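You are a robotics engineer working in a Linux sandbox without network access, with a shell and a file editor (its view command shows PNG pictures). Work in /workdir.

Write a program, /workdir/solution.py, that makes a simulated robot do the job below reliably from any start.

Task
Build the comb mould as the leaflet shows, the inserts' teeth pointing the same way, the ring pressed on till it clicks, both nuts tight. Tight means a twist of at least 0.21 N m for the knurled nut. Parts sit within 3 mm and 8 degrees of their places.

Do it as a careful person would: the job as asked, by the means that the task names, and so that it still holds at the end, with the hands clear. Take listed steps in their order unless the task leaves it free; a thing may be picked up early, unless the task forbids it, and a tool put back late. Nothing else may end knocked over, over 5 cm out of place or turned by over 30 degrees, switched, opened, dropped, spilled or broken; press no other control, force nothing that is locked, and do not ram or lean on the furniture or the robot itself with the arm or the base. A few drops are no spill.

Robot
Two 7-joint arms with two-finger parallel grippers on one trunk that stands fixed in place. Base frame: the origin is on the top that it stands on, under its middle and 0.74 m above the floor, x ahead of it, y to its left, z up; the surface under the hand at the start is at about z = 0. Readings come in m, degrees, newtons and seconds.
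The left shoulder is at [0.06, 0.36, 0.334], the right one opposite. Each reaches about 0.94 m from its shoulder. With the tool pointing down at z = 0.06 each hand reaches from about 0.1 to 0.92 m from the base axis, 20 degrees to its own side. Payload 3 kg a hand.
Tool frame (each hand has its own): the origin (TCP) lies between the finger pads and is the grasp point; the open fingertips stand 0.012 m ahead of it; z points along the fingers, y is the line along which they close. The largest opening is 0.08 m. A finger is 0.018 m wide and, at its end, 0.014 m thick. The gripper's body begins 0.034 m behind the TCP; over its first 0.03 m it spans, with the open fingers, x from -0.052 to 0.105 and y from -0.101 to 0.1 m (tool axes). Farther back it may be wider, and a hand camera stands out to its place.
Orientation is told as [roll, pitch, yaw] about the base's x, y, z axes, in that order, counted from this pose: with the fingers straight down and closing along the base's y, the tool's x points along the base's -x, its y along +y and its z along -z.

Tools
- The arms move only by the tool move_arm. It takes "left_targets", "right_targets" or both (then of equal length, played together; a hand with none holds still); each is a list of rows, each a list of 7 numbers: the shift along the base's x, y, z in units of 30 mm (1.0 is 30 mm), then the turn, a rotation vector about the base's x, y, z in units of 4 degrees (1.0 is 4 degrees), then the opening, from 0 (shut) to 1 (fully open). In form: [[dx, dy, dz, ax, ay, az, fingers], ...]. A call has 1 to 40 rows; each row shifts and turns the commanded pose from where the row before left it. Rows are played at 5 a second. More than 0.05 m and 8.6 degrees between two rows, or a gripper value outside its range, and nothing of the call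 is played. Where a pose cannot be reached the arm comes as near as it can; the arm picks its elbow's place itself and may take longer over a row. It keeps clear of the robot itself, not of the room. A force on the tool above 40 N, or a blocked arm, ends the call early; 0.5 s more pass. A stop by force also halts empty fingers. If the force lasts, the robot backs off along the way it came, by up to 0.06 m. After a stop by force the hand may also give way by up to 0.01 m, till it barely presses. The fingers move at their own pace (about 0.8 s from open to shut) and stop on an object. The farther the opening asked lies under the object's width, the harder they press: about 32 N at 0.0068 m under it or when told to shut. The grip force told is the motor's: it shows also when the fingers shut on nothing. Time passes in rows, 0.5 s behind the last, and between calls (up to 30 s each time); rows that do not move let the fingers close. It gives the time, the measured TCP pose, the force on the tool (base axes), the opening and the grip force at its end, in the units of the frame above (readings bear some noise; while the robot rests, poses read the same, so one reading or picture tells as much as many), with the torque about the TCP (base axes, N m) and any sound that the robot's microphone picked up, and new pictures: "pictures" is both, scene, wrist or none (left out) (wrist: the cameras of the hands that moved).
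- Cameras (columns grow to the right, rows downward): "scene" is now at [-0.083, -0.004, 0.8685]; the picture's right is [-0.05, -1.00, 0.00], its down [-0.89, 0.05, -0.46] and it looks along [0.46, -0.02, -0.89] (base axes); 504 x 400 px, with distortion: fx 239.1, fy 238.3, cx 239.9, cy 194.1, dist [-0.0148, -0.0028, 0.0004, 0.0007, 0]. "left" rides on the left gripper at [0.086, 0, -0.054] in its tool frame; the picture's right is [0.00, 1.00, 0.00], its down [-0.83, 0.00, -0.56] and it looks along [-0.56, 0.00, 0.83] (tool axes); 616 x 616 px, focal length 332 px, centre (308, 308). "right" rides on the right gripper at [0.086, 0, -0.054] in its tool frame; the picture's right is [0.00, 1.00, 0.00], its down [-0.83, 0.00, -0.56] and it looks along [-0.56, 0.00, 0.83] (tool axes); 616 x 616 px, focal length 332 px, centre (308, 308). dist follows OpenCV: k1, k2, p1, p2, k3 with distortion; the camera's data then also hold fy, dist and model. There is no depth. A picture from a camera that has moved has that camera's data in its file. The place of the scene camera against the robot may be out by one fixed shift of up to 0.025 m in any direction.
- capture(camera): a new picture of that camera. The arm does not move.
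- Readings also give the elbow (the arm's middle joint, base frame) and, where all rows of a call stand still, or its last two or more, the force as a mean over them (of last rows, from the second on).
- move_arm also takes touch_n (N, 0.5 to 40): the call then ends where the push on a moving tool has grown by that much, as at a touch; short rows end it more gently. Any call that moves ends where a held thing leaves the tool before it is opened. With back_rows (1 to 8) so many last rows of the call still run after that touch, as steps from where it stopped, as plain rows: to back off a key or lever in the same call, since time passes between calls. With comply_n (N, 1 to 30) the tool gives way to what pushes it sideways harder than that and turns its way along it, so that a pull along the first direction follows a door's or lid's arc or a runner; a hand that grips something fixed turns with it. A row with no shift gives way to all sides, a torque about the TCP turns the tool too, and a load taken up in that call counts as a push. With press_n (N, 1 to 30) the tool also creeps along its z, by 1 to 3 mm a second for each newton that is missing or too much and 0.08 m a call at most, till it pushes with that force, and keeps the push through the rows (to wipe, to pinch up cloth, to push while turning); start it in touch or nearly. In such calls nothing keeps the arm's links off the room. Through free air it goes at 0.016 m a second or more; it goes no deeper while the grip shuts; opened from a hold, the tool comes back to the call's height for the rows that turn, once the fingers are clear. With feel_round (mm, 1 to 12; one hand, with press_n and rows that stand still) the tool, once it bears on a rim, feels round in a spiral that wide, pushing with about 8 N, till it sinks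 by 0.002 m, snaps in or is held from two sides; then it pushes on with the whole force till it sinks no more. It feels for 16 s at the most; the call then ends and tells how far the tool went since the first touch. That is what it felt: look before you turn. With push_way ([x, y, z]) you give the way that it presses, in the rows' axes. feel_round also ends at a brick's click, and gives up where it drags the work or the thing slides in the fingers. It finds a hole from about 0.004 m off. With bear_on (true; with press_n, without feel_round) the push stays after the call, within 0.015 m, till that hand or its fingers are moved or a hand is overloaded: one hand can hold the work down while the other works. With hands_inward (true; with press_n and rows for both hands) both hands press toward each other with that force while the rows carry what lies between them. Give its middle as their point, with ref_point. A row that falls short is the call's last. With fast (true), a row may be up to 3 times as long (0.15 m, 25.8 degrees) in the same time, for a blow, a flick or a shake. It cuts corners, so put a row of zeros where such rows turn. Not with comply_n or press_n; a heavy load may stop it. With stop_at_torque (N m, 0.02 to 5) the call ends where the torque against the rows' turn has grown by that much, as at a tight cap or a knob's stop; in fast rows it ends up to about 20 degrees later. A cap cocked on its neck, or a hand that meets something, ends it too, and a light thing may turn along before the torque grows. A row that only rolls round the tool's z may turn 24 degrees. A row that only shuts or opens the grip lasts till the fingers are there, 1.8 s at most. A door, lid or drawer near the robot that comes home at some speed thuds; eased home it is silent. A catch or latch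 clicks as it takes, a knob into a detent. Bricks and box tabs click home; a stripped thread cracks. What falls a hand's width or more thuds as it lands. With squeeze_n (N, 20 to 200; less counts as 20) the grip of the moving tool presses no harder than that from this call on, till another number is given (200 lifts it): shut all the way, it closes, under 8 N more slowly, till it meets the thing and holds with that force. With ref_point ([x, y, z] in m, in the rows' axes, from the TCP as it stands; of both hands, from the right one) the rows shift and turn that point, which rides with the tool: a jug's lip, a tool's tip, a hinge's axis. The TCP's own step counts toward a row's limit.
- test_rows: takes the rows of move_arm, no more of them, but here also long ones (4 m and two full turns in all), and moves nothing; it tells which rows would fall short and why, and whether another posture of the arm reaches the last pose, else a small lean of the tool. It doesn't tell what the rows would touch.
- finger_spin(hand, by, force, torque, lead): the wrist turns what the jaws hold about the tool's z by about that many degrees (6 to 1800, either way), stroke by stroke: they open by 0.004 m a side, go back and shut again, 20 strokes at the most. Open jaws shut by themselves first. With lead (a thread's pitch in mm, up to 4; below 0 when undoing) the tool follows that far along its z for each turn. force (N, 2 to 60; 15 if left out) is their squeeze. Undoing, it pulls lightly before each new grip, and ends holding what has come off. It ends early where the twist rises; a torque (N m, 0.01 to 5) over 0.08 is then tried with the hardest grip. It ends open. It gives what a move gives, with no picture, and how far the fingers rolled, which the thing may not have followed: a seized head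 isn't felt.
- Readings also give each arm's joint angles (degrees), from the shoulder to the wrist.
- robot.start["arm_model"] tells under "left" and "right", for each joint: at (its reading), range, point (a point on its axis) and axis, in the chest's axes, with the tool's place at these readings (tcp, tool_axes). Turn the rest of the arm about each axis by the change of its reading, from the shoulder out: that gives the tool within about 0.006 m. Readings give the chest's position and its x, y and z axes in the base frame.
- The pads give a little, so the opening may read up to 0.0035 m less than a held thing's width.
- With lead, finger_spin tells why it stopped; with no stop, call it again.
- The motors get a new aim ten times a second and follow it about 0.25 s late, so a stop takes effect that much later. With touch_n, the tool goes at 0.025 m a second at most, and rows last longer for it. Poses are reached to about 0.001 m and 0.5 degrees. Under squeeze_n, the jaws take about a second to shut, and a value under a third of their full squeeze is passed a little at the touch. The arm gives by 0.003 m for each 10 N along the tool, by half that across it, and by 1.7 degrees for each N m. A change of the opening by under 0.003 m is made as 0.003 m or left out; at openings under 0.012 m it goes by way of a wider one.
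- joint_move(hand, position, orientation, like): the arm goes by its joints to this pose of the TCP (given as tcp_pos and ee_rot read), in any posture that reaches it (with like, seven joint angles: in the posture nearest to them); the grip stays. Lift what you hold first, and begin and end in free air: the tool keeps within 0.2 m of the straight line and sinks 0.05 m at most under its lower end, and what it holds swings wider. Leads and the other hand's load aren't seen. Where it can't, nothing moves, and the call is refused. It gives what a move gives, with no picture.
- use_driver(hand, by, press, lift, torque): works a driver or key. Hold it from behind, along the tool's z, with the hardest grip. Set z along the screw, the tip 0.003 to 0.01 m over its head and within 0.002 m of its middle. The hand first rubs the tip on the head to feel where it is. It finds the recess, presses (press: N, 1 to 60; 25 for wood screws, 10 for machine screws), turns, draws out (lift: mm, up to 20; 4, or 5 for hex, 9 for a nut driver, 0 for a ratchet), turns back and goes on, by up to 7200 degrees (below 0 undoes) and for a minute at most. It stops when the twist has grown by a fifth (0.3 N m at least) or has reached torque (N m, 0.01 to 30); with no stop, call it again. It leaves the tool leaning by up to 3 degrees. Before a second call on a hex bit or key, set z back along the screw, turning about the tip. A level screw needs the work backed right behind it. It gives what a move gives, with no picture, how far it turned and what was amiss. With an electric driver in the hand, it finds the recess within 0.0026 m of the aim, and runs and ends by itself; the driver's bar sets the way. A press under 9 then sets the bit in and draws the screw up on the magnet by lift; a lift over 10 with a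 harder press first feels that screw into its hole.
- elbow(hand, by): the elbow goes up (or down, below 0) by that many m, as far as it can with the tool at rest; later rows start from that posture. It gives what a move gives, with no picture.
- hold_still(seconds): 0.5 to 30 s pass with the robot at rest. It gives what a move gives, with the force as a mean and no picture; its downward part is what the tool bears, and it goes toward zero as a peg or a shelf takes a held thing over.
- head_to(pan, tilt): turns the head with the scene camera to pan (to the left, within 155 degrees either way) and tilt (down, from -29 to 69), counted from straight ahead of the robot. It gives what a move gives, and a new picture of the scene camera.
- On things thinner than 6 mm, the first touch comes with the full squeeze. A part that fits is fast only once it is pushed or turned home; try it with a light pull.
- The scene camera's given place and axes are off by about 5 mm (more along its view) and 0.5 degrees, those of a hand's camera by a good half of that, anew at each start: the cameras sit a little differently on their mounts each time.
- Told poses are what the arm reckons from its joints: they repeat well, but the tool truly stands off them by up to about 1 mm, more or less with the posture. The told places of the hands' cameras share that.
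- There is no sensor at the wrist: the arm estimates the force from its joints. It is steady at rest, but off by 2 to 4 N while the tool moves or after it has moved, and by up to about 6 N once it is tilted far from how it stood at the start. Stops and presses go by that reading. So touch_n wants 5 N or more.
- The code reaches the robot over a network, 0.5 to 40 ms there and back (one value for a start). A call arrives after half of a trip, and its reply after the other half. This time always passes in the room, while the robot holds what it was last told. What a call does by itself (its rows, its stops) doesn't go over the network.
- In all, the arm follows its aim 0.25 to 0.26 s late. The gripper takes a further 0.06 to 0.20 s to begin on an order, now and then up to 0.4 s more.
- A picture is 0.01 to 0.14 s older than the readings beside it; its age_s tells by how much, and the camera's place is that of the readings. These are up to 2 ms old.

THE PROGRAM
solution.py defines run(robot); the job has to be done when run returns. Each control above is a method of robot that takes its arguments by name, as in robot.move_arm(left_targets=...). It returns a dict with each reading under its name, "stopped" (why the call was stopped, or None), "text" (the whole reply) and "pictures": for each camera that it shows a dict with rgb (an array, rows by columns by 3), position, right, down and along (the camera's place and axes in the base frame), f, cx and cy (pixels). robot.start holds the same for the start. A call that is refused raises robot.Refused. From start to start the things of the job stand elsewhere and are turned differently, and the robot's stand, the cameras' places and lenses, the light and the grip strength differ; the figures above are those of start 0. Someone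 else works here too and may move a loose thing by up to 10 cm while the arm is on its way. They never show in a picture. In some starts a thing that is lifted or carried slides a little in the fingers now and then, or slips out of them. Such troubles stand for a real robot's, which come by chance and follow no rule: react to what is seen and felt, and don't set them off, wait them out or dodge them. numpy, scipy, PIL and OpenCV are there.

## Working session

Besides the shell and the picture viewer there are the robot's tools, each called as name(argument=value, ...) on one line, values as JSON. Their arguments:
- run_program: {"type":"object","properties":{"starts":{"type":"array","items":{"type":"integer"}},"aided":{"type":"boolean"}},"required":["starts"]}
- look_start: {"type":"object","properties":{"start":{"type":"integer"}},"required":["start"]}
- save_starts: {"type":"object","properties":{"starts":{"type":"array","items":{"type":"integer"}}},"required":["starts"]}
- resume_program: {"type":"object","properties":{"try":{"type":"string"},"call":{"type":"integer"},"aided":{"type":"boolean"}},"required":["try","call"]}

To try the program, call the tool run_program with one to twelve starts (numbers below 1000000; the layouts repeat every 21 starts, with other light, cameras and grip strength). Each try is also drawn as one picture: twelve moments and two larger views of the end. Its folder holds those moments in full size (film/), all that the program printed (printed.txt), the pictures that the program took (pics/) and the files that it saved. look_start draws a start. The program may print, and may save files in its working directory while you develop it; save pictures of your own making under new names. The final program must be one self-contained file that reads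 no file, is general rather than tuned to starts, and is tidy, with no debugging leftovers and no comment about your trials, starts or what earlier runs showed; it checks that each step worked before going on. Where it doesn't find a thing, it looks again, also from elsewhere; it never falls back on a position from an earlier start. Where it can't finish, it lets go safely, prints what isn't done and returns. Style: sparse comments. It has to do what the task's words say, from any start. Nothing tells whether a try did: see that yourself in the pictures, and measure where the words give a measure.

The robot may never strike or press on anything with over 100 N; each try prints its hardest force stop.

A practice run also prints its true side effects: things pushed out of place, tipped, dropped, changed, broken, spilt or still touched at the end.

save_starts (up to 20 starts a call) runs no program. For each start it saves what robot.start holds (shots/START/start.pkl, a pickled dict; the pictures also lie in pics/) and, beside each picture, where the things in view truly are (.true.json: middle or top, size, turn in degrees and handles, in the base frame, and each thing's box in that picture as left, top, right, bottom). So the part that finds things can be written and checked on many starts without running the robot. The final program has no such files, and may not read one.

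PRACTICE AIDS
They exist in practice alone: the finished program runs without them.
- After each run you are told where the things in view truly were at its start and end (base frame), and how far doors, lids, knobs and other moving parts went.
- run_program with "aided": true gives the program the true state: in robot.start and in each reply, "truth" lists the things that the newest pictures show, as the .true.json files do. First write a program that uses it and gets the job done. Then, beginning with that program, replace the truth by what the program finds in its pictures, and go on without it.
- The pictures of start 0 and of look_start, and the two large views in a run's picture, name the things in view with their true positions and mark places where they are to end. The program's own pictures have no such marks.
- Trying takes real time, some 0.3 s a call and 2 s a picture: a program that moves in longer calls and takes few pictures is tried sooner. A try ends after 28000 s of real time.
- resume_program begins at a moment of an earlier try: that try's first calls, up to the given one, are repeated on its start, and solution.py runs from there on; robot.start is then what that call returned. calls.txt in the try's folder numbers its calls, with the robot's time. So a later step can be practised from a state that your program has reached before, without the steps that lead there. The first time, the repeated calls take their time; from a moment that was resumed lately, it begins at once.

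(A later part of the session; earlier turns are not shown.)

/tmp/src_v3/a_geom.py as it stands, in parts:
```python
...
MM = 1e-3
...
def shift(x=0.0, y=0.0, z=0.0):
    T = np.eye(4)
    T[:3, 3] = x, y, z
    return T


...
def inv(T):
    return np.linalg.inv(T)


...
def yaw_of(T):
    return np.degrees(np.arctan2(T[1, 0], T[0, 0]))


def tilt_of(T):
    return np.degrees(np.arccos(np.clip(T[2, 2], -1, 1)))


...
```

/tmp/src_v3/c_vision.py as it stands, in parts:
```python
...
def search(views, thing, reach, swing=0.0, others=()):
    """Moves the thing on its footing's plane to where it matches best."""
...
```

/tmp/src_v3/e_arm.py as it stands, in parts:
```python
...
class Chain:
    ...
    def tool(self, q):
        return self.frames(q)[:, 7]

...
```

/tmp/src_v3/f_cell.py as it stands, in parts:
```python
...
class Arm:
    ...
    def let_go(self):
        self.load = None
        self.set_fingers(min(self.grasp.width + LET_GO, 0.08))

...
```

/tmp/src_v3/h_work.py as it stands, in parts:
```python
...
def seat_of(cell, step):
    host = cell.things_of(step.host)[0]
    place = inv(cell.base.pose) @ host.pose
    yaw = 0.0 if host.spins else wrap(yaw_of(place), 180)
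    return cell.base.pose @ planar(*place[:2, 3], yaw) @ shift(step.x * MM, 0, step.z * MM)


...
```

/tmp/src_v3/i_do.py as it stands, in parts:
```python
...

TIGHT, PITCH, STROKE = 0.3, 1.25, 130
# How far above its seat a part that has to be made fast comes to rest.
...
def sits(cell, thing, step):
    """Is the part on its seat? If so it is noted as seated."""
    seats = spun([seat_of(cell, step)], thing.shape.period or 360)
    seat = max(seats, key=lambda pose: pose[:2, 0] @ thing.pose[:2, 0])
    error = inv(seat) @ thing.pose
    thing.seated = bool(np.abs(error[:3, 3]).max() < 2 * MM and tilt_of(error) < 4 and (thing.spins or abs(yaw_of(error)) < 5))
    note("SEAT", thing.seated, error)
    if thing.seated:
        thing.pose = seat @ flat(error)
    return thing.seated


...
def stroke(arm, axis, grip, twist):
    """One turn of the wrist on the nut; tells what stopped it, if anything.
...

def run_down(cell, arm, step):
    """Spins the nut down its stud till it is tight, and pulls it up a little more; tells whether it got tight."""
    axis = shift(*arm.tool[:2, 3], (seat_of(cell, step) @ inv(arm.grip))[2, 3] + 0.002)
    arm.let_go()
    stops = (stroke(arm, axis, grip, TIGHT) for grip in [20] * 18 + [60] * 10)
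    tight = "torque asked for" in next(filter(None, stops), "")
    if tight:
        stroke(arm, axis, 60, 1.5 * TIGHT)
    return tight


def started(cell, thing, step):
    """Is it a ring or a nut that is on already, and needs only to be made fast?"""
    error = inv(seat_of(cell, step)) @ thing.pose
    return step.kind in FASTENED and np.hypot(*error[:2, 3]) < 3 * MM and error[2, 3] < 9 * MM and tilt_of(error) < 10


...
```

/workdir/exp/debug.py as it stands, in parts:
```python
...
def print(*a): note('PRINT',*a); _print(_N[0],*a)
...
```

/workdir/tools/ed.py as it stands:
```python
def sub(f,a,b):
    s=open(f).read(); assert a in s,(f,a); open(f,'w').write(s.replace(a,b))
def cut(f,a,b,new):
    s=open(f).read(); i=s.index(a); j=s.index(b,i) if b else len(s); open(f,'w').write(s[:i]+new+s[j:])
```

View /workdir/runs/029_start48/film.png

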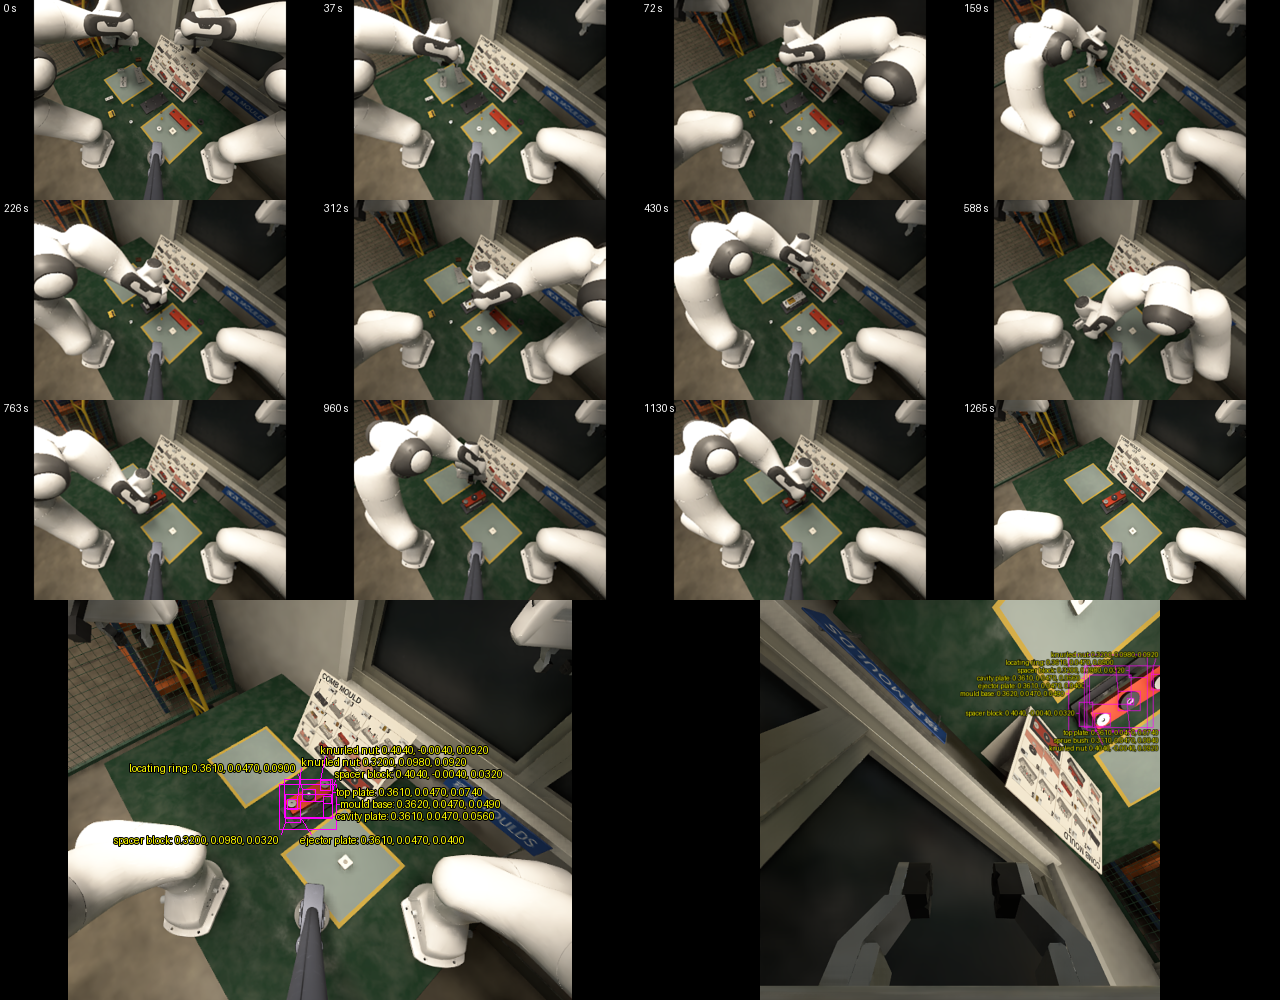

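```bash
cd /workdir; cat > tools/nuts.py <<'EOF'
import sys,glob,re
for run in sorted(glob.glob('/workdir/runs/'+sys.argv[1]+'*')):
    out=[];last=None
    for l in open(run+'/notes.txt'):
        w=l.split()
        if '== nut' in l: out.append('\n  ')
        if len(w)>2 and w[2]=='spun':
            m=re.search(r'\] (\d+) (\S+)',l); t=int(w[1][:-1]); out.append('%s%s'%('.' if m[1]=='130' and m[2]=='None' and last and t-last<17 else '[%s%s %ss]'%(m[1],'' if m[2]=='None' else '!',last and t-last),'')); last=t
    print(run.split('/')[-1],''.join(out))
EOF
python tools/nuts.py 029; python tools/nuts.py 024;  python tools/nuts.py 026; grep -h "held" runs/029*/notes.txt | wc -l; sed -n '/^2[23][0-9] /p' runs/029_start50/notes.txt | cut -c1-120; sed -n '/^2[4-9][0-9] /p' runs/029_start50/notes.txt | cut -c1-120 | head -20
```

```text
029_start44 
  [130 Nones]................[130 42s][1! 18s][116! 42s]
  [130 47s]................[130 32s][2! 18s][130 33s]
029_start48 
  [130 Nones]................[50! 20s][1! 18s]
  
  [130 77s]...............[130 23s][49! 19s][31! 19s]
029_start49 
  [130 Nones]................[130 22s][2! 18s][21! 19s]
  
  [130 80s]...............[130 24s][1! 17s][17! 19s]
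029_start50 
  
  [130 Nones].................[2! 19s].
  
  [130 75s].................[57! 30s][130 33s]
029_start51 
  [130 Nones]................[130 23s][17! 18s][47! 20s]
  [130 47s].................[2! 17s].
029_start53 
  [130 Nones]...............[130 22s].[1! 18s][39! 19s]
  [130 61s].................[2! 17s][80! 31s]
024_start1 
  [130 Nones].................[1! 17s]
  
  
  [130 141s]...............[87! 22s]
026_start1 
  [130 Nones]............[130 22s][130 23s].[87! 21s]
120
222 322s base 0.80 (0.4 0.2 0.0|-0.0 -0.0 0.1)
222 322s host 0.87 (0.0 0.3 16.2|-0.0 -0.0 -0.1)
222 322s grip 0.30  (-0.1 0.1 -0.0|0.1 -0.1 0.0)
226 326s base 0.79 (-0.1 0.0 0.0|-0.0 0.0 0.0)
226 326s host 0.86 (0.1 0.3 16.1|0.0 -0.1 -0.1)
226 326s grip 0.36  (0.1 0.2 0.1|0.1 -0.1 -0.0)
228 329s down [-0.1  0.2 17.4] [-1.  -0.5  2.3]
238 337s base 0.77 (0.2 -0.2 -0.3|-0.0 -0.0 0.0)
238 337s host 0.87 (0.1 0.4 16.1|0.1 -0.1 -0.2)
238 337s seen 0.74
238 337s SEAT False (-0.1 0.1 -2.0|-0.3 -0.2 -0.0)
238 337s checkpoint spring
238 337s == spring ('fetch', 'right', 1.8, None, 14)
245 345s see spring 0.75 [503.2  47.2  23.1]
248 351s held 15 16
252 360s put down -3.04 [490.9 -64.6   0. ]
254 363s checkpoint spring
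254 363s == spring ('direct', 'right', 5.0, np.float64(0.018000000000000002), 0)
262 370s see spring 0.80 [491.3 -64.3   0. ]
265 375s held 15 16
273 382s base 0.80 (-0.4 0.2 0.3|0.0 -0.0 -0.0)
273 382s host 0.86 (0.1 0.3 16.2|0.0 -0.1 -0.0)
273 382s grip 0.27  (0.4 -0.1 0.1|-0.0 -0.3 0.0)
277 385s base 0.77 (-0.0 -0.0 0.1|-0.0 0.0 0.0)
277 385s host 0.84 (0.1 0.3 16.1|0.0 -0.1 -0.0)
277 385s grip 0.33  (0.6 0.0 0.3|0.0 -0.3 -0.0)
279 388s down [ 0.2  0.1 17.7] [1.2 0.3 2.1]
289 397s base 0.78 (0.4 -0.3 -0.5|-0.0 -0.0 0.0)
289 397s host 0.88 (0.1 0.4 16.1|0.1 -0.2 -0.2)
289 397s seen 0.75
289 397s SEAT True (0.0 0.3 -1.8|-0.4 -0.3 -0.1)
289 397s checkpoint spring
289 397s == spring ('fetch', 'right', 1.6, None, 14)
```

```bash
cd /workdir; cat > tools/seats.py <<'EOF'
import sys,glob,re,numpy as np,collections
np.set_printoptions(precision=1,suppress=True,linewidth=170)
D=collections.defaultdict(list); R=collections.defaultdict(list); G=collections.defaultdict(list); S=collections.defaultdict(list); B=[]
for pre in sys.argv[1:]:
  for run in sorted(glob.glob('/workdir/runs/'+pre+'*')):
    for l in open(run+'/notes.txt'):
        w=l.split()
        if len(w)>3 and w[2]=='checkpoint': k=w[3]
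        if len(w)>3 and w[2]=='seen': R[k].append(float(w[3]))
        if len(w)>3 and w[2]=='see': S[w[3]].append(float(w[4]))
        if len(w)>3 and w[2]=='base': B.append(float(w[3]))
        if len(w)>3 and w[2]=='SEAT':
            v=[float(x) for x in re.findall(r'-?\d+\.\d',l.split('SEAT')[1])]
            if max(map(abs,v[:3]))<10: D[k].append(v)
for k,v in D.items():
    v=np.array(v); print(k,len(v),'xy',np.abs(v[:,:2]).max(0),'z',v[:,2].min(),v[:,2].max(),'rot',np.abs(v[:,3:]).max(0),'seen',np.sort(R[k])[:2]*100,'see',np.sort(S[k])[:3]*100)
print('base',np.sort(B)[:6]*100)
EOF
python tools/seats.py 021 029; grep -h -o "gripper_force[^,]*" runs/029*/calls.txt | head -2; grep -h "return spring" runs/0{14,15,16}*/printed.txt 2>/dev/null | head -2
```

```text
spacer 20 xy [0.4 0.6] z -0.8 0.4 rot [0.6 0.5 1.1] seen [87. 90.] see [ 9. 16. 16.]
ejector 10 xy [0.6 0.5] z -0.2 0.3 rot [0.2 0.2 0.2] seen [81. 87.] see [85. 85. 86.]
spring 21 xy [0.5 0.5] z -2.0 -0.1 rot [  1.8   1.4 180. ] seen [64. 64.] see [17. 20. 21.]
cavity 10 xy [0.6 0.7] z -0.1 0.5 rot [0.4 0.2 0.2] seen [80. 83.] see [86. 86. 89.]
brass 10 xy [0.6 0.6] z -0.8 0.5 rot [0.6 2.1 0.2] seen [83. 83.] see [82. 86. 87.]
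copper 10 xy [0.9 0.6] z -0.6 0.6 rot [0.7 2.9 0.4] seen [78. 81.] see [85. 85. 85.]
bush 20 xy [0.6 0.5] z -0.4 0.6 rot [  1.2   0.8 179.9] seen [65. 66.] see [74. 75. 75.]
top 10 xy [0.5 0.7] z -0.3 0.2 rot [0.2 0.2 0.2] seen [84. 86.] see [6. 7. 8.]
sprue 10 xy [0.3 0.6] z -0.7 0.4 rot [  0.7   1.2 165.7] seen [75. 76.] see [6. 8. 9.]
ring 10 xy [0.3 0.7] z -1.0 -0.0 rot [  1.5   2.2 179.5] seen [71. 71.] see [11. 12. 12.]
nut 20 xy [0.7 0.6] z -1.3 0.3 rot [  1.6   1.1 178.4] seen [61. 62.] see [ 8.  8. 10.]
base [58. 59. 59. 60. 61. 62.]
```

```bash
cd /workdir/tools; python - <<'EOF'
from ed import *
p='/workdir/src/i_do.py'
cut(p,'def run_down(','def started','''def run_down(cell, arm, step):
    """Spins the nut down its stud and pulls it up; tells whether it is tight."""
    axis = shift(*arm.tool[:2, 3], (seat_of(cell, step) @ inv(arm.grip))[2, 3] + 0.002)

    def spin(grips, twist):
        stops = (stroke(arm, axis, grip, twist) for grip in grips)
        return "torque asked for" in next(filter(None, stops), "")

    arm.let_go()
    spin([20] * 18 + [60] * 6, 1.4 * TIGHT)
    # Weak fingers slip on the knurl before they reach the higher twist; the lower one then has to be met.
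    return spin([60], 2.1 * TIGHT) or spin([60] * 6, 1.2 * TIGHT)


''')
sub(p,'TIGHT, PITCH, STROKE = 0.3,','TIGHT, PITCH, STROKE = 0.21,')
sub(p,'''    thing.seated = bool(np.abs(error[:3, 3]).max() < 2 * MM and tilt_of(error) < 4 and (thing.spins or abs(yaw_of(error)) < 5))
''','''    in_place = np.abs(error[:2, 3]).max() < 2 * MM and -4 * MM < error[2, 3] < 2 * MM
    thing.seated = bool(in_place and tilt_of(error) < 4 and (thing.spins or abs(yaw_of(error)) < 5))
''')
EOF
python build.py ../exp/debug.py
```

```text
2017 lines
```

run_program(starts=[45,46,54,55,56,57,58,59,60,61,62])

```text
start 45: the program ran to its end; ended at 1528 s after 830 calls; force stops 0; side effects: none; picture: runs/030_start45/film.png
truly, at the start (base frame, m): mould base middle [0.525, 0.013, 0.049], turned 172.0 degrees; ejector plate middle [0.159, -0.091, 0.024], turned 94.0 degrees; spacer block middle [0.499, 0.145, 0.016], turned 108.0 degrees; spacer block middle [0.328, 0.01, 0.016], turned -122.0 degrees; return spring middle [0.518, -0.092, 0.011], turned 45.0 degrees; cavity plate middle [0.273, 0.141, 0.008], turned 12.0 degrees; brass comb insert middle [0.449, -0.153, 0.007], turned -93.0 degrees; copper comb insert middle [0.075, 0.088, 0.007], turned -17.0 degrees; guide bush middle [0.445, -0.085, 0.007], turned -85.0 degrees; guide bush middle [0.784, -0.044, 0.007], turned -95.0 degrees; top plate middle [0.798, 0.279, 0.01], turned 136.0 degrees; locating ring middle [0.84, -0.179, 0.006], turned 73.0 degrees; knurled nut middle [0.678, 0.118, 0.008], turned -162.0 degrees; knurled nut middle [0.673, -0.134, 0.008], turned -27.0 degrees; leaflet middle [0.443, 0.324, 0.133], turned -3.0 degrees; bush stand middle [0.795, 0.035, 0.007], turned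 0.0 degrees
truly, at the end (base frame, m): mould base middle [0.525, 0.012, 0.049], turned 172.0 degrees; ejector plate middle [0.524, 0.012, 0.04], turned 172.0 degrees; spacer block middle [0.59, 0.003, 0.032], turned -8.0 degrees; spacer block middle [0.459, 0.021, 0.032], turned -8.0 degrees; cavity plate middle [0.524, 0.012, 0.056], turned -8.0 degrees; guide bush middle [0.459, 0.021, 0.071], turned -131.0 degrees; guide bush middle [0.59, 0.003, 0.071], turned -31.0 degrees; top plate middle [0.524, 0.012, 0.074], turned -8.0 degrees; sprue bush middle [0.524, 0.012, 0.084], turned -164.0 degrees; locating ring middle [0.524, 0.012, 0.09], turned 52.0 degrees; knurled nut middle [0.59, 0.003, 0.092], turned 102.0 degrees; knurled nut middle [0.459, 0.022, 0.092], turned -71.0 degrees
71 Trying again: the spacer slipped out.
308 Trying again: the brass slipped out.
830 The mould is built.
done ['sta'] []
real s 1488

start 46: the program ran to its end; ended at 1514 s after 808 calls; force stops 0; side effects: none; picture: runs/030_start46/film.png
truly, at the start (base frame, m): mould base middle [0.708, -0.175, 0.049], turned 145.0 degrees; ejector plate middle [0.345, 0.007, 0.024], turned -26.0 degrees; spacer block middle [0.136, -0.165, 0.016], turned 3.0 degrees; return spring middle [0.491, -0.073, 0.011], turned -82.0 degrees; spacer block middle [0.185, -0.02, 0.016], turned 34.0 degrees; cavity plate middle [0.324, 0.137, 0.008], turned -25.0 degrees; brass comb insert middle [0.434, -0.09, 0.007], turned 36.0 degrees; copper comb insert middle [0.308, -0.151, 0.007], turned -154.0 degrees; guide bush middle [0.646, 0.059, 0.007], turned -76.0 degrees; top plate middle [0.761, 0.108, 0.01], turned 8.0 degrees; sprue bush middle [0.781,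 0.214, 0.012], turned 41.0 degrees; locating ring middle [0.57, 0.015, 0.006], turned -31.0 degrees; knurled nut middle [0.606, 0.119, 0.008], turned -12.0 degrees; knurled nut middle [0.454, 0.124, 0.008], turned -69.0 degrees; leaflet middle [0.459, 0.32, 0.133], turned -3.0 degrees
truly, at the end (base frame, m): mould base middle [0.708, -0.175, 0.049], turned 145.0 degrees; ejector plate middle [0.708, -0.175, 0.04], turned 145.0 degrees; spacer block middle [0.761, -0.213, 0.032], turned 145.0 degrees; spacer block middle [0.654, -0.138, 0.032], turned -35.0 degrees; cavity plate middle [0.708, -0.175, 0.056], turned -35.0 degrees; top plate middle [0.708, -0.175, 0.074], turned -35.0 degrees; sprue bush middle [0.708, -0.175, 0.084], turned 44.0 degrees; locating ring middle [0.709, -0.175, 0.091], turned -143.0 degrees; knurled nut middle [0.762, -0.213, 0.092], turned -154.0 degrees; knurled nut middle [0.654, -0.137, 0.092], turned 107.0 degrees
70 Trying again: the spacer didn't come between the fingers.
514 Trying again: the sprue slipped out.
607 Trying again: the nut slipped out.
808 The mould is built.
done ['sta'] []
real s 1542

start 54: the program ran to its end; ended at 1366 s after 731 calls; force stops 0; side effects: none; picture: runs/030_start54/film.png
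truly, at the start (base frame, m): mould base middle [0.332, 0.164, 0.049], turned -172.0 degrees; ejector plate middle [0.429, 0.384, 0.024], turned -64.0 degrees; spacer block middle [0.412, 0.546, 0.016], turned -75.0 degrees; return spring middle [0.537, 0.155, 0.011], turned 37.0 degrees; spacer block middle [0.192, 0.227, 0.016], turned -178.0 degrees; return spring middle [0.486, 0.515, 0.011], turned 124.0 degrees; cavity plate middle [0.549, 0.404, 0.008], turned -80.0 degrees; brass comb insert middle [0.547, 0.27, 0.007], turned 83.0 degrees; copper comb insert middle [0.408, 0.651, 0.007], turned -134.0 degrees; top plate middle [0.612, -0.11, 0.01], turned 5.0 degrees; sprue bush middle [0.504, 0.015, 0.012], turned -100.0 degrees; locating ring middle [0.241, -0.097, 0.006], turned -125.0 degrees; knurled nut middle [0.482, 0.226, 0.008], turned 141.0 degrees; knurled nut middle [0.332, 0.038, 0.008], turned 34.0 degrees; bush stand middle [0.435, -0.095, 0.007], turned -90.0 degrees; leaflet middle [0.734, 0.236, 0.133], turned -89.0 degrees
truly, at the end (base frame, m): mould base middle [0.332, 0.164, 0.049], turned -172.0 degrees; ejector plate middle [0.332, 0.164, 0.04], turned -172.0 degrees; spacer block middle [0.267, 0.155, 0.032], turned -173.0 degrees; spacer block middle [0.397, 0.173, 0.032], turned 8.0 degrees; cavity plate middle [0.332, 0.164, 0.056], turned -172.0 degrees; brass comb insert middle [0.307, 0.161, 0.065], turned 8.0 degrees; copper comb insert middle [0.356, 0.168, 0.065], turned 8.0 degrees; guide bush middle [0.397, 0.174, 0.071], turned 143.0 degrees; top plate middle [0.332, 0.165, 0.074], turned 8.0 degrees; sprue bush middle [0.332, 0.165, 0.084], turned -79.0 degrees; locating ring middle [0.332, 0.165, 0.09],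 turned 164.0 degrees; knurled nut middle [0.267, 0.155, 0.092], turned 177.0 degrees; knurled nut middle [0.397, 0.173, 0.092], turned -19.0 degrees
90 Trying again: the spacer slipped out.
731 The mould is built.
done ['sta'] []
real s 1442

start 55: the program ran to its end; ended at 1325 s after 721 calls; force stops 0; side effects: none; picture: runs/030_start55/film.png
truly, at the start (base frame, m): mould base middle [0.37, -0.068, 0.049], turned 48.0 degrees; ejector plate middle [0.353, -0.254, 0.024], turned -30.0 degrees; spacer block middle [0.09, 0.064, 0.016], turned -155.0 degrees; return spring middle [0.516, -0.066, 0.011], turned 154.0 degrees; spacer block middle [0.118, -0.178, 0.016], turned -123.0 degrees; cavity plate middle [0.328, 0.259, 0.008], turned 55.0 degrees; brass comb insert middle [0.124, 0.128, 0.007], turned 144.0 degrees; copper comb insert middle [0.287, 0.055, 0.007], turned -164.0 degrees; guide bush middle [0.425, -0.188, 0.007], turned 177.0 degrees; guide bush middle [0.48, -0.144, 0.007], turned 19.0 degrees; top plate middle [0.649, -0.274, 0.01], turned 140.0 degrees; sprue bush middle [0.647, -0.179, 0.012], turned 130.0 degrees; locating ring middle [0.486, -0.363, 0.006], turned 88.0 degrees; knurled nut middle [0.648, -0.404, 0.008], turned -29.0 degrees; knurled nut middle [0.517, -0.299, 0.008], turned 63.0 degrees; leaflet middle [0.6, 0.055, 0.133], turned -43.0 degrees
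truly, at the end (base frame, m): mould base middle [0.37, -0.068, 0.049], turned 48.0 degrees; ejector plate middle [0.37, -0.068, 0.04], turned 48.0 degrees; spacer block middle [0.326, -0.117, 0.032], turned 48.0 degrees; return spring middle [0.396, -0.039, 0.037], turned -5.0 degrees; spacer block middle [0.414, -0.018, 0.032], turned 48.0 degrees; return spring middle [0.345, -0.096, 0.037], turned 66.0 degrees; cavity plate middle [0.37, -0.068, 0.056], turned -132.0 degrees; guide bush middle [0.414, -0.019, 0.071], turned 44.0 degrees; guide bush middle [0.326, -0.117, 0.071], turned 39.0 degrees; top plate middle [0.371, -0.068, 0.074], turned -132.0 degrees; sprue bush middle [0.371, -0.068, 0.084], turned -43.0 degrees; locating ring middle [0.371, -0.068, 0.09], turned -18.0 degrees; knurled nut middle [0.414, -0.019, 0.092], turned -128.0 degrees; knurled nut middle [0.326, -0.117, 0.092], turned 16.0 degrees
721 The mould is built.
done ['sta'] []
real s 1418

start 56: the program ran to its end; ended at 162 s after 52 calls; force stops 0; side effects: pressed on window far with the arm or base; picture: runs/030_start56/film.png
truly, at the start (base frame, m): mould base middle [0.44, 0.056, 0.049], turned 6.0 degrees; ejector plate middle [0.294, -0.216, 0.024], turned -145.0 degrees; spacer block middle [0.251, -0.022, 0.016], turned 71.0 degrees; return spring middle [0.14, 0.037, 0.011], turned 114.0 degrees; spacer block middle [0.226, 0.083, 0.016], turned -58.0 degrees; return spring middle [0.081, 0.122, 0.011], turned -178.0 degrees; cavity plate middle [0.194, 0.157, 0.008], turned -2.0 degrees; brass comb insert middle [0.1, -0.017, 0.007], turned 104.0 degrees; copper comb insert middle [0.148, -0.151, 0.007], turned 137.0 degrees; guide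 bush middle [0.813, -0.016, 0.007], turned 100.0 degrees; guide bush middle [0.527, 0.145, 0.007], turned -17.0 degrees; top plate middle [0.465, -0.17, 0.01], turned -7.0 degrees; sprue bush middle [0.651, -0.143, 0.012], turned -101.0 degrees; locating ring middle [0.804, 0.142, 0.006], turned 45.0 degrees; knurled nut middle [0.605, 0.077, 0.008], turned -132.0 degrees; knurled nut middle [0.702, 0.099, 0.008], turned 113.0 degrees
truly, at the end (base frame, m): mould base middle [0.44, 0.056, 0.049], turned 6.0 degrees; ejector plate middle [0.294, -0.216, 0.024], turned -145.0 degrees; spacer block middle [0.251, -0.022, 0.016], turned 71.0 degrees; return spring middle [0.14, 0.037, 0.011], turned 114.0 degrees; spacer block middle [0.226, 0.083, 0.016], turned -58.0 degrees; return spring middle [0.081, 0.122, 0.011], turned -178.0 degrees; cavity plate middle [0.194, 0.157, 0.008], turned -2.0 degrees; brass comb insert middle [0.1, -0.017, 0.007], turned 104.0 degrees; copper comb insert middle [0.148, -0.151, 0.007], turned 137.0 degrees; guide bush middle [0.813, -0.016, 0.007], turned 100.0 degrees; guide bush middle [0.527, 0.145, 0.007], turned -17.0 degrees; top plate middle [0.465, -0.17, 0.01], turned -7.0 degrees; sprue bush middle [0.651, -0.143, 0.012], turned -101.0 degrees; locating ring middle [0.804, 0.142, 0.006], turned 45.0 degrees; knurled nut middle [0.605, 0.077, 0.008], turned -132.0 degrees; knurled nut middle [0.702, 0.099, 0.008], turned 113.0 degrees
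20 a view is left out: stopped (left hand): the arm was blocked (upper arm on something outside); the commanded pose is now the measured one
21 Trying again: stopped (left hand): the arm was blocked (upper arm on something outside); the commanded pose is now the measured one.
22 a view is left out: stopped (left hand): the arm was blocked (upper arm on something outside); the commanded pose is now the measured one
23 a view is left out: stopped (left hand): the arm was blocked (upper arm on something outside); the commanded pose is now the measured one
24 a view is left out: stopped (left hand): the arm was blocked (upper arm on something outside); the commanded pose is now the measured one
25 a view is left out: stopped (left hand): the arm was blocked (upper arm on something outside); the commanded pose is now the measured one
26 a view is left out: stopped (left hand): the arm was blocked (upper arm on something outside); the commanded pose is now the measured one
27 a view is left out: stopped (left hand): the arm was blocked (upper arm on something outside); the commanded pose is now the measured one
28 a view is left out: stopped (left hand): the arm was blocked (upper arm on something outside); the commanded pose is now the measured one
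29 a view is left out: stopped (left hand): the arm was blocked (upper arm on something outside); the commanded pose is now the measured one
30 Trying again: stopped (left hand): the arm was blocked (upper arm on something outside); the commanded pose is now the measured one.
31 a view is left out: stopped (left hand): the arm was blocked; the commanded pose is now the measured one
51 a view is left out: stopped (left hand): the arm was blocked (upper arm on something outside); the commanded pose is now the measured one
52 Trying again: stopped (left hand): the arm was blocked (upper arm on something outside); the commanded pose is now the measured one.
52 Nothing is done: the bench couldn't be looked over.
done [] []
real s 135

start 57: the program ran to its end; ended at 1616 s after 913 calls; force stops 1, the hardest at 40 N; side effects: none; picture: runs/030_start57/film.png
truly, at the start (base frame, m): mould base middle [0.448, 0.185, 0.049], turned -87.0 degrees; ejector plate middle [0.306, 0.209, 0.024], turned 120.0 degrees; spacer block middle [0.415, 0.358, 0.016], turned -133.0 degrees; return spring middle [0.408, 0.429, 0.011], turned -86.0 degrees; spacer block middle [0.412, 0.621, 0.016], turned -70.0 degrees; return spring middle [0.46, 0.532, 0.011], turned -158.0 degrees; cavity plate middle [0.552, 0.365, 0.008], turned -88.0 degrees; copper comb insert middle [0.383, 0.509, 0.007], turned 119.0 degrees; top plate middle [0.506, -0.18, 0.01], turned 97.0 degrees; sprue bush middle [0.423, -0.25, 0.012], turned 77.0 degrees; locating ring middle [0.31, 0.068, 0.006], turned 166.0 degrees; knurled nut middle [0.392, 0.016, 0.008], turned -17.0 degrees; knurled nut middle [0.359, -0.165, 0.008], turned 34.0 degrees; leaflet middle [0.71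, 0.309, 0.133], turned -87.0 degrees; bush stand middle [0.435, -0.095, 0.007], turned -90.0 degrees
truly, at the end (base frame, m): mould base middle [0.446, 0.185, 0.049], turned -86.0 degrees; ejector plate middle [0.446, 0.185, 0.04], turned 95.0 degrees; spacer block middle [0.45, 0.119, 0.032], turned 94.0 degrees; spacer block middle [0.441, 0.251, 0.032], turned -86.0 degrees; cavity plate middle [0.446, 0.185, 0.056], turned -86.0 degrees; top plate middle [0.447, 0.185, 0.074], turned -86.0 degrees; sprue bush middle [0.447, 0.185, 0.084], turned -57.0 degrees; locating ring middle [0.447, 0.185, 0.09], turned 46.0 degrees; knurled nut middle [0.451, 0.119, 0.092], turned -104.0 degrees; knurled nut middle [0.442, 0.251, 0.092], turned 76.0 degrees
337 Trying again: the brass slipped out.
518 Trying again: the top slipped out.
575 Trying again: the top slipped out.
787 Trying again: the nut isn't where it was.
810 Trying again: the nut slipped out.
913 The mould is built.
done ['sta'] []
real s 1554

start 58: the program ran to its end; ended at 1348 s after 737 calls; force stops 0; side effects: none; picture: runs/030_start58/film.png
truly, at the start (base frame, m): mould base middle [0.286, 0.079, 0.049], turned -47.0 degrees; ejector plate middle [0.403, 0.182, 0.024], turned 130.0 degrees; spacer block middle [0.289, 0.36, 0.016], turned -70.0 degrees; spacer block middle [0.439, 0.308, 0.016], turned 16.0 degrees; return spring middle [0.426, 0.082, 0.011], turned -116.0 degrees; cavity plate middle [0.639, 0.216, 0.008], turned 47.0 degrees; brass comb insert middle [0.195, 0.334, 0.007], turned -52.0 degrees; copper comb insert middle [0.524, 0.266, 0.007], turned 56.0 degrees; top plate middle [0.246, -0.134, 0.01], turned -137.0 degrees; locating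 ring middle [0.287, -0.285, 0.006], turned 8.0 degrees; knurled nut middle [0.117, 0.044, 0.008], turned -113.0 degrees; knurled nut middle [0.115, -0.221, 0.008], turned 1.0 degrees; leaflet middle [0.611, -0.074, 0.133], turned -134.0 degrees
truly, at the end (base frame, m): mould base middle [0.285, 0.079, 0.049], turned -47.0 degrees; ejector plate middle [0.285, 0.08, 0.04], turned 133.0 degrees; spacer block middle [0.33, 0.031, 0.032], turned 133.0 degrees; spacer block middle [0.24, 0.127, 0.032], turned 133.0 degrees; cavity plate middle [0.285, 0.079, 0.056], turned 133.0 degrees; copper comb insert middle [0.302, 0.061, 0.065], turned -47.0 degrees; top plate middle [0.285, 0.079, 0.074], turned -46.0 degrees; sprue bush middle [0.285, 0.078, 0.084], turned 137.0 degrees; locating ring middle [0.285, 0.079, 0.09], turned 178.0 degrees; knurled nut middle [0.33, 0.031, 0.092], turned -78.0 degrees; knurled nut middle [0.24, 0.127, 0.092], turned 53.0 degrees
737 The mould is built.
done ['sta'] []
real s 1427

start 59: the program ran to its end; ended at 709 s after 460 calls; force stops 0; side effects: cm bush0 is still touched; pressed on window far with the arm or base; picture: runs/030_start59/film.png
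truly, at the start (base frame, m): mould base middle [0.317, -0.024, 0.049], turned -87.0 degrees; ejector plate middle [0.106, -0.204, 0.024], turned 82.0 degrees; spacer block middle [0.191, 0.031, 0.016], turned 41.0 degrees; return spring middle [0.633, -0.078, 0.011], turned 55.0 degrees; spacer block middle [0.117, -0.06, 0.016], turned -118.0 degrees; return spring middle [0.519, 0.144, 0.011], turned 180.0 degrees; cavity plate middle [0.203, 0.137, 0.008], turned 12.0 degrees; brass comb insert middle [0.214, -0.256, 0.007], turned 139.0 degrees; copper comb insert middle [0.416, 0.073, 0.007], turned -98.0 degrees; guide bush middle [0.843, 0.054, 0.007], turned 97.0 degrees; guide bush middle [0.458, -0.102, 0.007], turned -92.0 degrees; top plate middle [0.691, 0.177, 0.01], turned 64.0 degrees; sprue bush middle [0.438, 0.183, 0.012], turned 104.0 degrees; locating ring middle [0.515, 0.05, 0.006], turned 32.0 degrees; knurled nut middle [0.763, 0.029, 0.008], turned 111.0 degrees; knurled nut middle [0.64, -0.143, 0.008], turned 113.0 degrees
truly, at the end (base frame, m): mould base middle [0.317, -0.024, 0.049], turned -87.0 degrees; ejector plate middle [0.317, -0.024, 0.04], turned -87.0 degrees; spacer block middle [0.32, -0.09, 0.032], turned 93.0 degrees; cavity plate middle [0.316, -0.025, 0.056], turned -87.0 degrees; brass comb insert middle [0.315, 0.001, 0.065], turned -87.0 degrees; copper comb insert middle [0.318, -0.05, 0.065], turned -86.0 degrees; guide bush middle [0.786, 0.005, 0.044], turned 110.0 degrees; guide bush middle [0.313, 0.042, 0.071], turned 163.0 degrees; top plate middle [0.691, 0.177, 0.01], turned 64.0 degrees; sprue bush middle [0.438, 0.183, 0.012], turned 104.0 degrees; locating ring middle [0.515, 0.05, 0.006],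 turned 32.0 degrees; knurled nut middle [0.763, 0.029, 0.008], turned 111.0 degrees; knurled nut middle [0.64, -0.143, 0.008], turned 113.0 degrees; bush stand middle [0.695, 0.035, 0.007], turned 0.0 degrees
8 a view is left out: stopped (left hand): the arm was blocked (upper arm on something outside); the commanded pose is now the measured one
22 a view is left out: stopped (left hand): the arm was blocked (upper arm on something outside); the commanded pose is now the measured one
68 Trying again: no free way for the left arm.
68 Trying again: no free way for the left arm.
297 Trying again: no free way for the left arm.
297 Trying again: no free way for the left arm.
297 Trying again: no free way for the left arm.
297 Trying again: no free way for the left arm.
297 Trying again: no free way for the left arm.
297 Trying again: no free way for the left arm.
297 Trying again: no free way for the left arm.
300 Trying again: stopped (left hand): the arm was blocked (upper arm on something outside); the commanded pose is now the measured one.
300 Trying again: no free way for the left arm.
300 Trying again: no free way for the left arm.
301 Trying again: stopped (left hand): the arm was blocked (upper arm on something outside); the commanded pose is now the measured one.
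302 Trying again: stopped (left hand): the arm was blocked (upper arm on something outside); the commanded pose is now the measured one.
436 Trying again: stopped (left hand): the arm was blocked; the commanded pose is now the measured one.
445 Trying again: stopped (left hand): the arm was blocked; the commanded pose is now the measured one.
446 Trying again: stopped (left hand): the arm was blocked (upper arm on something outside); the commanded pose is now the measured one.
447 Trying again: stopped (left hand): the arm was blocked (upper arm on something outside); the commanded pose is now the measured one.
448 Trying again: the left arm was stopped.
449 Trying again: the left arm was stopped.
450 Trying again: the left arm was stopped.
451 Trying again: the left arm was stopped.
452 Trying again: the left arm was stopped.
453 Trying again: the left arm was stopped.
454 Trying again: the left arm was stopped.
455 Trying again: the left arm was stopped.
456 Trying again: the left arm was stopped.
457 Trying again: the left arm was stopped.
458 Trying again: the left arm was stopped.
459 Trying again: the left arm was stopped.
460 Trying again: the left arm was stopped.
460 Not done: bush, top, sprue, ring, nut, nut.
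done ['top', 'sta', 'nut', 'rin', 'nut', 'bus', 'spr'] []
real s 742

start 60: the program ran to its end; ended at 1380 s after 752 calls; force stops 1, the hardest at 40 N; side effects: none; picture: runs/030_start60/film.png
truly, at the start (base frame, m): mould base middle [0.532, 0.03, 0.049], turned -5.0 degrees; ejector plate middle [0.546, -0.135, 0.024], turned 77.0 degrees; spacer block middle [0.525, 0.166, 0.016], turned 143.0 degrees; return spring middle [0.463, -0.123, 0.011], turned -155.0 degrees; spacer block middle [0.389, 0.06, 0.016], turned 11.0 degrees; return spring middle [0.24, -0.12, 0.011], turned -85.0 degrees; cavity plate middle [0.208, 0.149, 0.008], turned -173.0 degrees; brass comb insert middle [0.367, -0.082, 0.007], turned 128.0 degrees; copper comb insert middle [0.378, 0.137, 0.007], turned 59.0 degrees; guide bush middle [0.614, -0.053, 0.007], turned 123.0 degrees; guide bush middle [0.72, -0.052, 0.007], turned -44.0 degrees; top plate middle [0.771, 0.124, 0.01], turned 5.0 degrees; sprue bush middle [0.688, 0.047, 0.012], turned 155.0 degrees; locating ring middle [0.881, 0.24, 0.006], turned -59.0 degrees; knurled nut middle [0.869, -0.103, 0.008], turned -149.0 degrees; knurled nut middle [0.603, 0.121, 0.008], turned -122.0 degrees
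truly, at the end (base frame, m): mould base middle [0.532, 0.029, 0.049], turned -6.0 degrees; ejector plate middle [0.532, 0.028, 0.04], turned 174.0 degrees; spacer block middle [0.598, 0.022, 0.032], turned -5.0 degrees; spacer block middle [0.467, 0.035, 0.032], turned -6.0 degrees; cavity plate middle [0.532, 0.028, 0.056], turned -6.0 degrees; top plate middle [0.532, 0.027, 0.074], turned 174.0 degrees; sprue bush middle [0.532, 0.027, 0.084], turned -64.0 degrees; locating ring middle [0.532, 0.027, 0.09], turned 56.0 degrees; knurled nut middle [0.598, 0.022, 0.092], turned -99.0 degrees; knurled nut middle [0.466, 0.035, 0.092], turned 169.0 degrees
752 The mould is built.
done ['sta'] []
real s 1489

start 61: the program ran to its end; ended at 1387 s after 752 calls; force stops 0; side effects: none; picture: runs/030_start61/film.png
truly, at the start (base frame, m): mould base middle [0.561, 0.023, 0.049], turned -1.0 degrees; ejector plate middle [0.532, -0.147, 0.024], turned -108.0 degrees; spacer block middle [0.387, -0.188, 0.016], turned -77.0 degrees; return spring middle [0.587, 0.143, 0.011], turned -154.0 degrees; spacer block middle [0.181, 0.011, 0.016], turned 0.0 degrees; return spring middle [0.513, 0.15, 0.011], turned -69.0 degrees; cavity plate middle [0.329, -0.004, 0.008], turned -92.0 degrees; brass comb insert middle [0.209, 0.086, 0.007], turned -33.0 degrees; copper comb insert middle [0.267, 0.175, 0.007], turned -41.0 degrees; guide bush middle [0.419, -0.008, 0.007], turned 120.0 degrees; guide bush middle [0.455, 0.107, 0.007], turned 108.0 degrees; top plate middle [0.854, 0.202, 0.01], turned -24.0 degrees; sprue bush middle [0.708, -0.173, 0.012], turned -173.0 degrees; locating ring middle [0.728, -0.055, 0.006], turned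 152.0 degrees; knurled nut middle [0.429, -0.106, 0.008], turned 158.0 degrees; knurled nut middle [0.457, -0.189, 0.008], turned -89.0 degrees
truly, at the end (base frame, m): mould base middle [0.561, 0.022, 0.049], turned -1.0 degrees; ejector plate middle [0.561, 0.022, 0.04], turned 178.0 degrees; spacer block middle [0.495, 0.023, 0.032], turned -1.0 degrees; spacer block middle [0.627, 0.02, 0.032], turned -2.0 degrees; cavity plate middle [0.561, 0.021, 0.056], turned 179.0 degrees; brass comb insert middle [0.536, 0.022, 0.065], turned -1.0 degrees; guide bush middle [0.627, 0.019, 0.071], turned -45.0 degrees; guide bush middle [0.495, 0.023, 0.071], turned -163.0 degrees; top plate middle [0.561, 0.02, 0.074], turned 178.0 degrees; sprue bush middle [0.561, 0.021, 0.084], turned -11.0 degrees; locating ring middle [0.561, 0.02, 0.09], turned -72.0 degrees; knurled nut middle [0.495, 0.023, 0.092], turned 104.0 degrees; knurled nut middle [0.627, 0.02, 0.092], turned 109.0 degrees
105 Trying again: the spacer didn't come between the fingers.
752 The mould is built.
done ['sta'] []
real s 1531

start 62: the program ran to its end; ended at 1307 s after 722 calls; force stops 0; side effects: none; picture: runs/030_start62/film.png
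truly, at the start (base frame, m): mould base middle [0.572, 0.034, 0.049], turned 2.0 degrees; ejector plate middle [0.374, -0.039, 0.024], turned -38.0 degrees; spacer block middle [0.123, -0.075, 0.016], turned -72.0 degrees; return spring middle [0.479, -0.135, 0.011], turned 164.0 degrees; spacer block middle [0.373, -0.131, 0.016], turned 51.0 degrees; cavity plate middle [0.176, 0.227, 0.008], turned -101.0 degrees; brass comb insert middle [0.457, 0.137, 0.007], turned -37.0 degrees; copper comb insert middle [0.2, -0.133, 0.007], turned 122.0 degrees; guide bush middle [0.412, 0.048, 0.007], turned -142.0 degrees; guide bush middle [0.846, 0.03, 0.007], turned -29.0 degrees; top plate middle [0.79, 0.187, 0.01], turned 95.0 degrees; sprue bush middle [0.605, -0.057, 0.012], turned 45.0 degrees; locating ring middle [0.741, -0.063, 0.006], turned -7.0 degrees; knurled nut middle [0.649, -0.155, 0.008], turned -152.0 degrees; knurled nut middle [0.564, 0.124, 0.008], turned 0.0 degrees; leaflet middle [0.497, 0.303, 0.133], turned 6.0 degrees
truly, at the end (base frame, m): mould base middle [0.572, 0.034, 0.049], turned 2.0 degrees; ejector plate middle [0.573, 0.034, 0.04], turned -178.0 degrees; spacer block middle [0.638, 0.036, 0.032], turned 2.0 degrees; spacer block middle [0.507, 0.032, 0.032], turned -178.0 degrees; cavity plate middle [0.572, 0.034, 0.056], turned -178.0 degrees; top plate middle [0.573, 0.035, 0.074], turned -178.0 degrees; sprue bush middle [0.573, 0.035, 0.084], turned 120.0 degrees; locating ring middle [0.573, 0.035, 0.09], turned -149.0 degrees; knurled nut middle [0.506, 0.032, 0.092], turned 56.0 degrees; knurled nut middle [0.638, 0.036, 0.092], turned -26.0 degrees
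722 The mould is built.
done ['sta'] []
real s 1377
```

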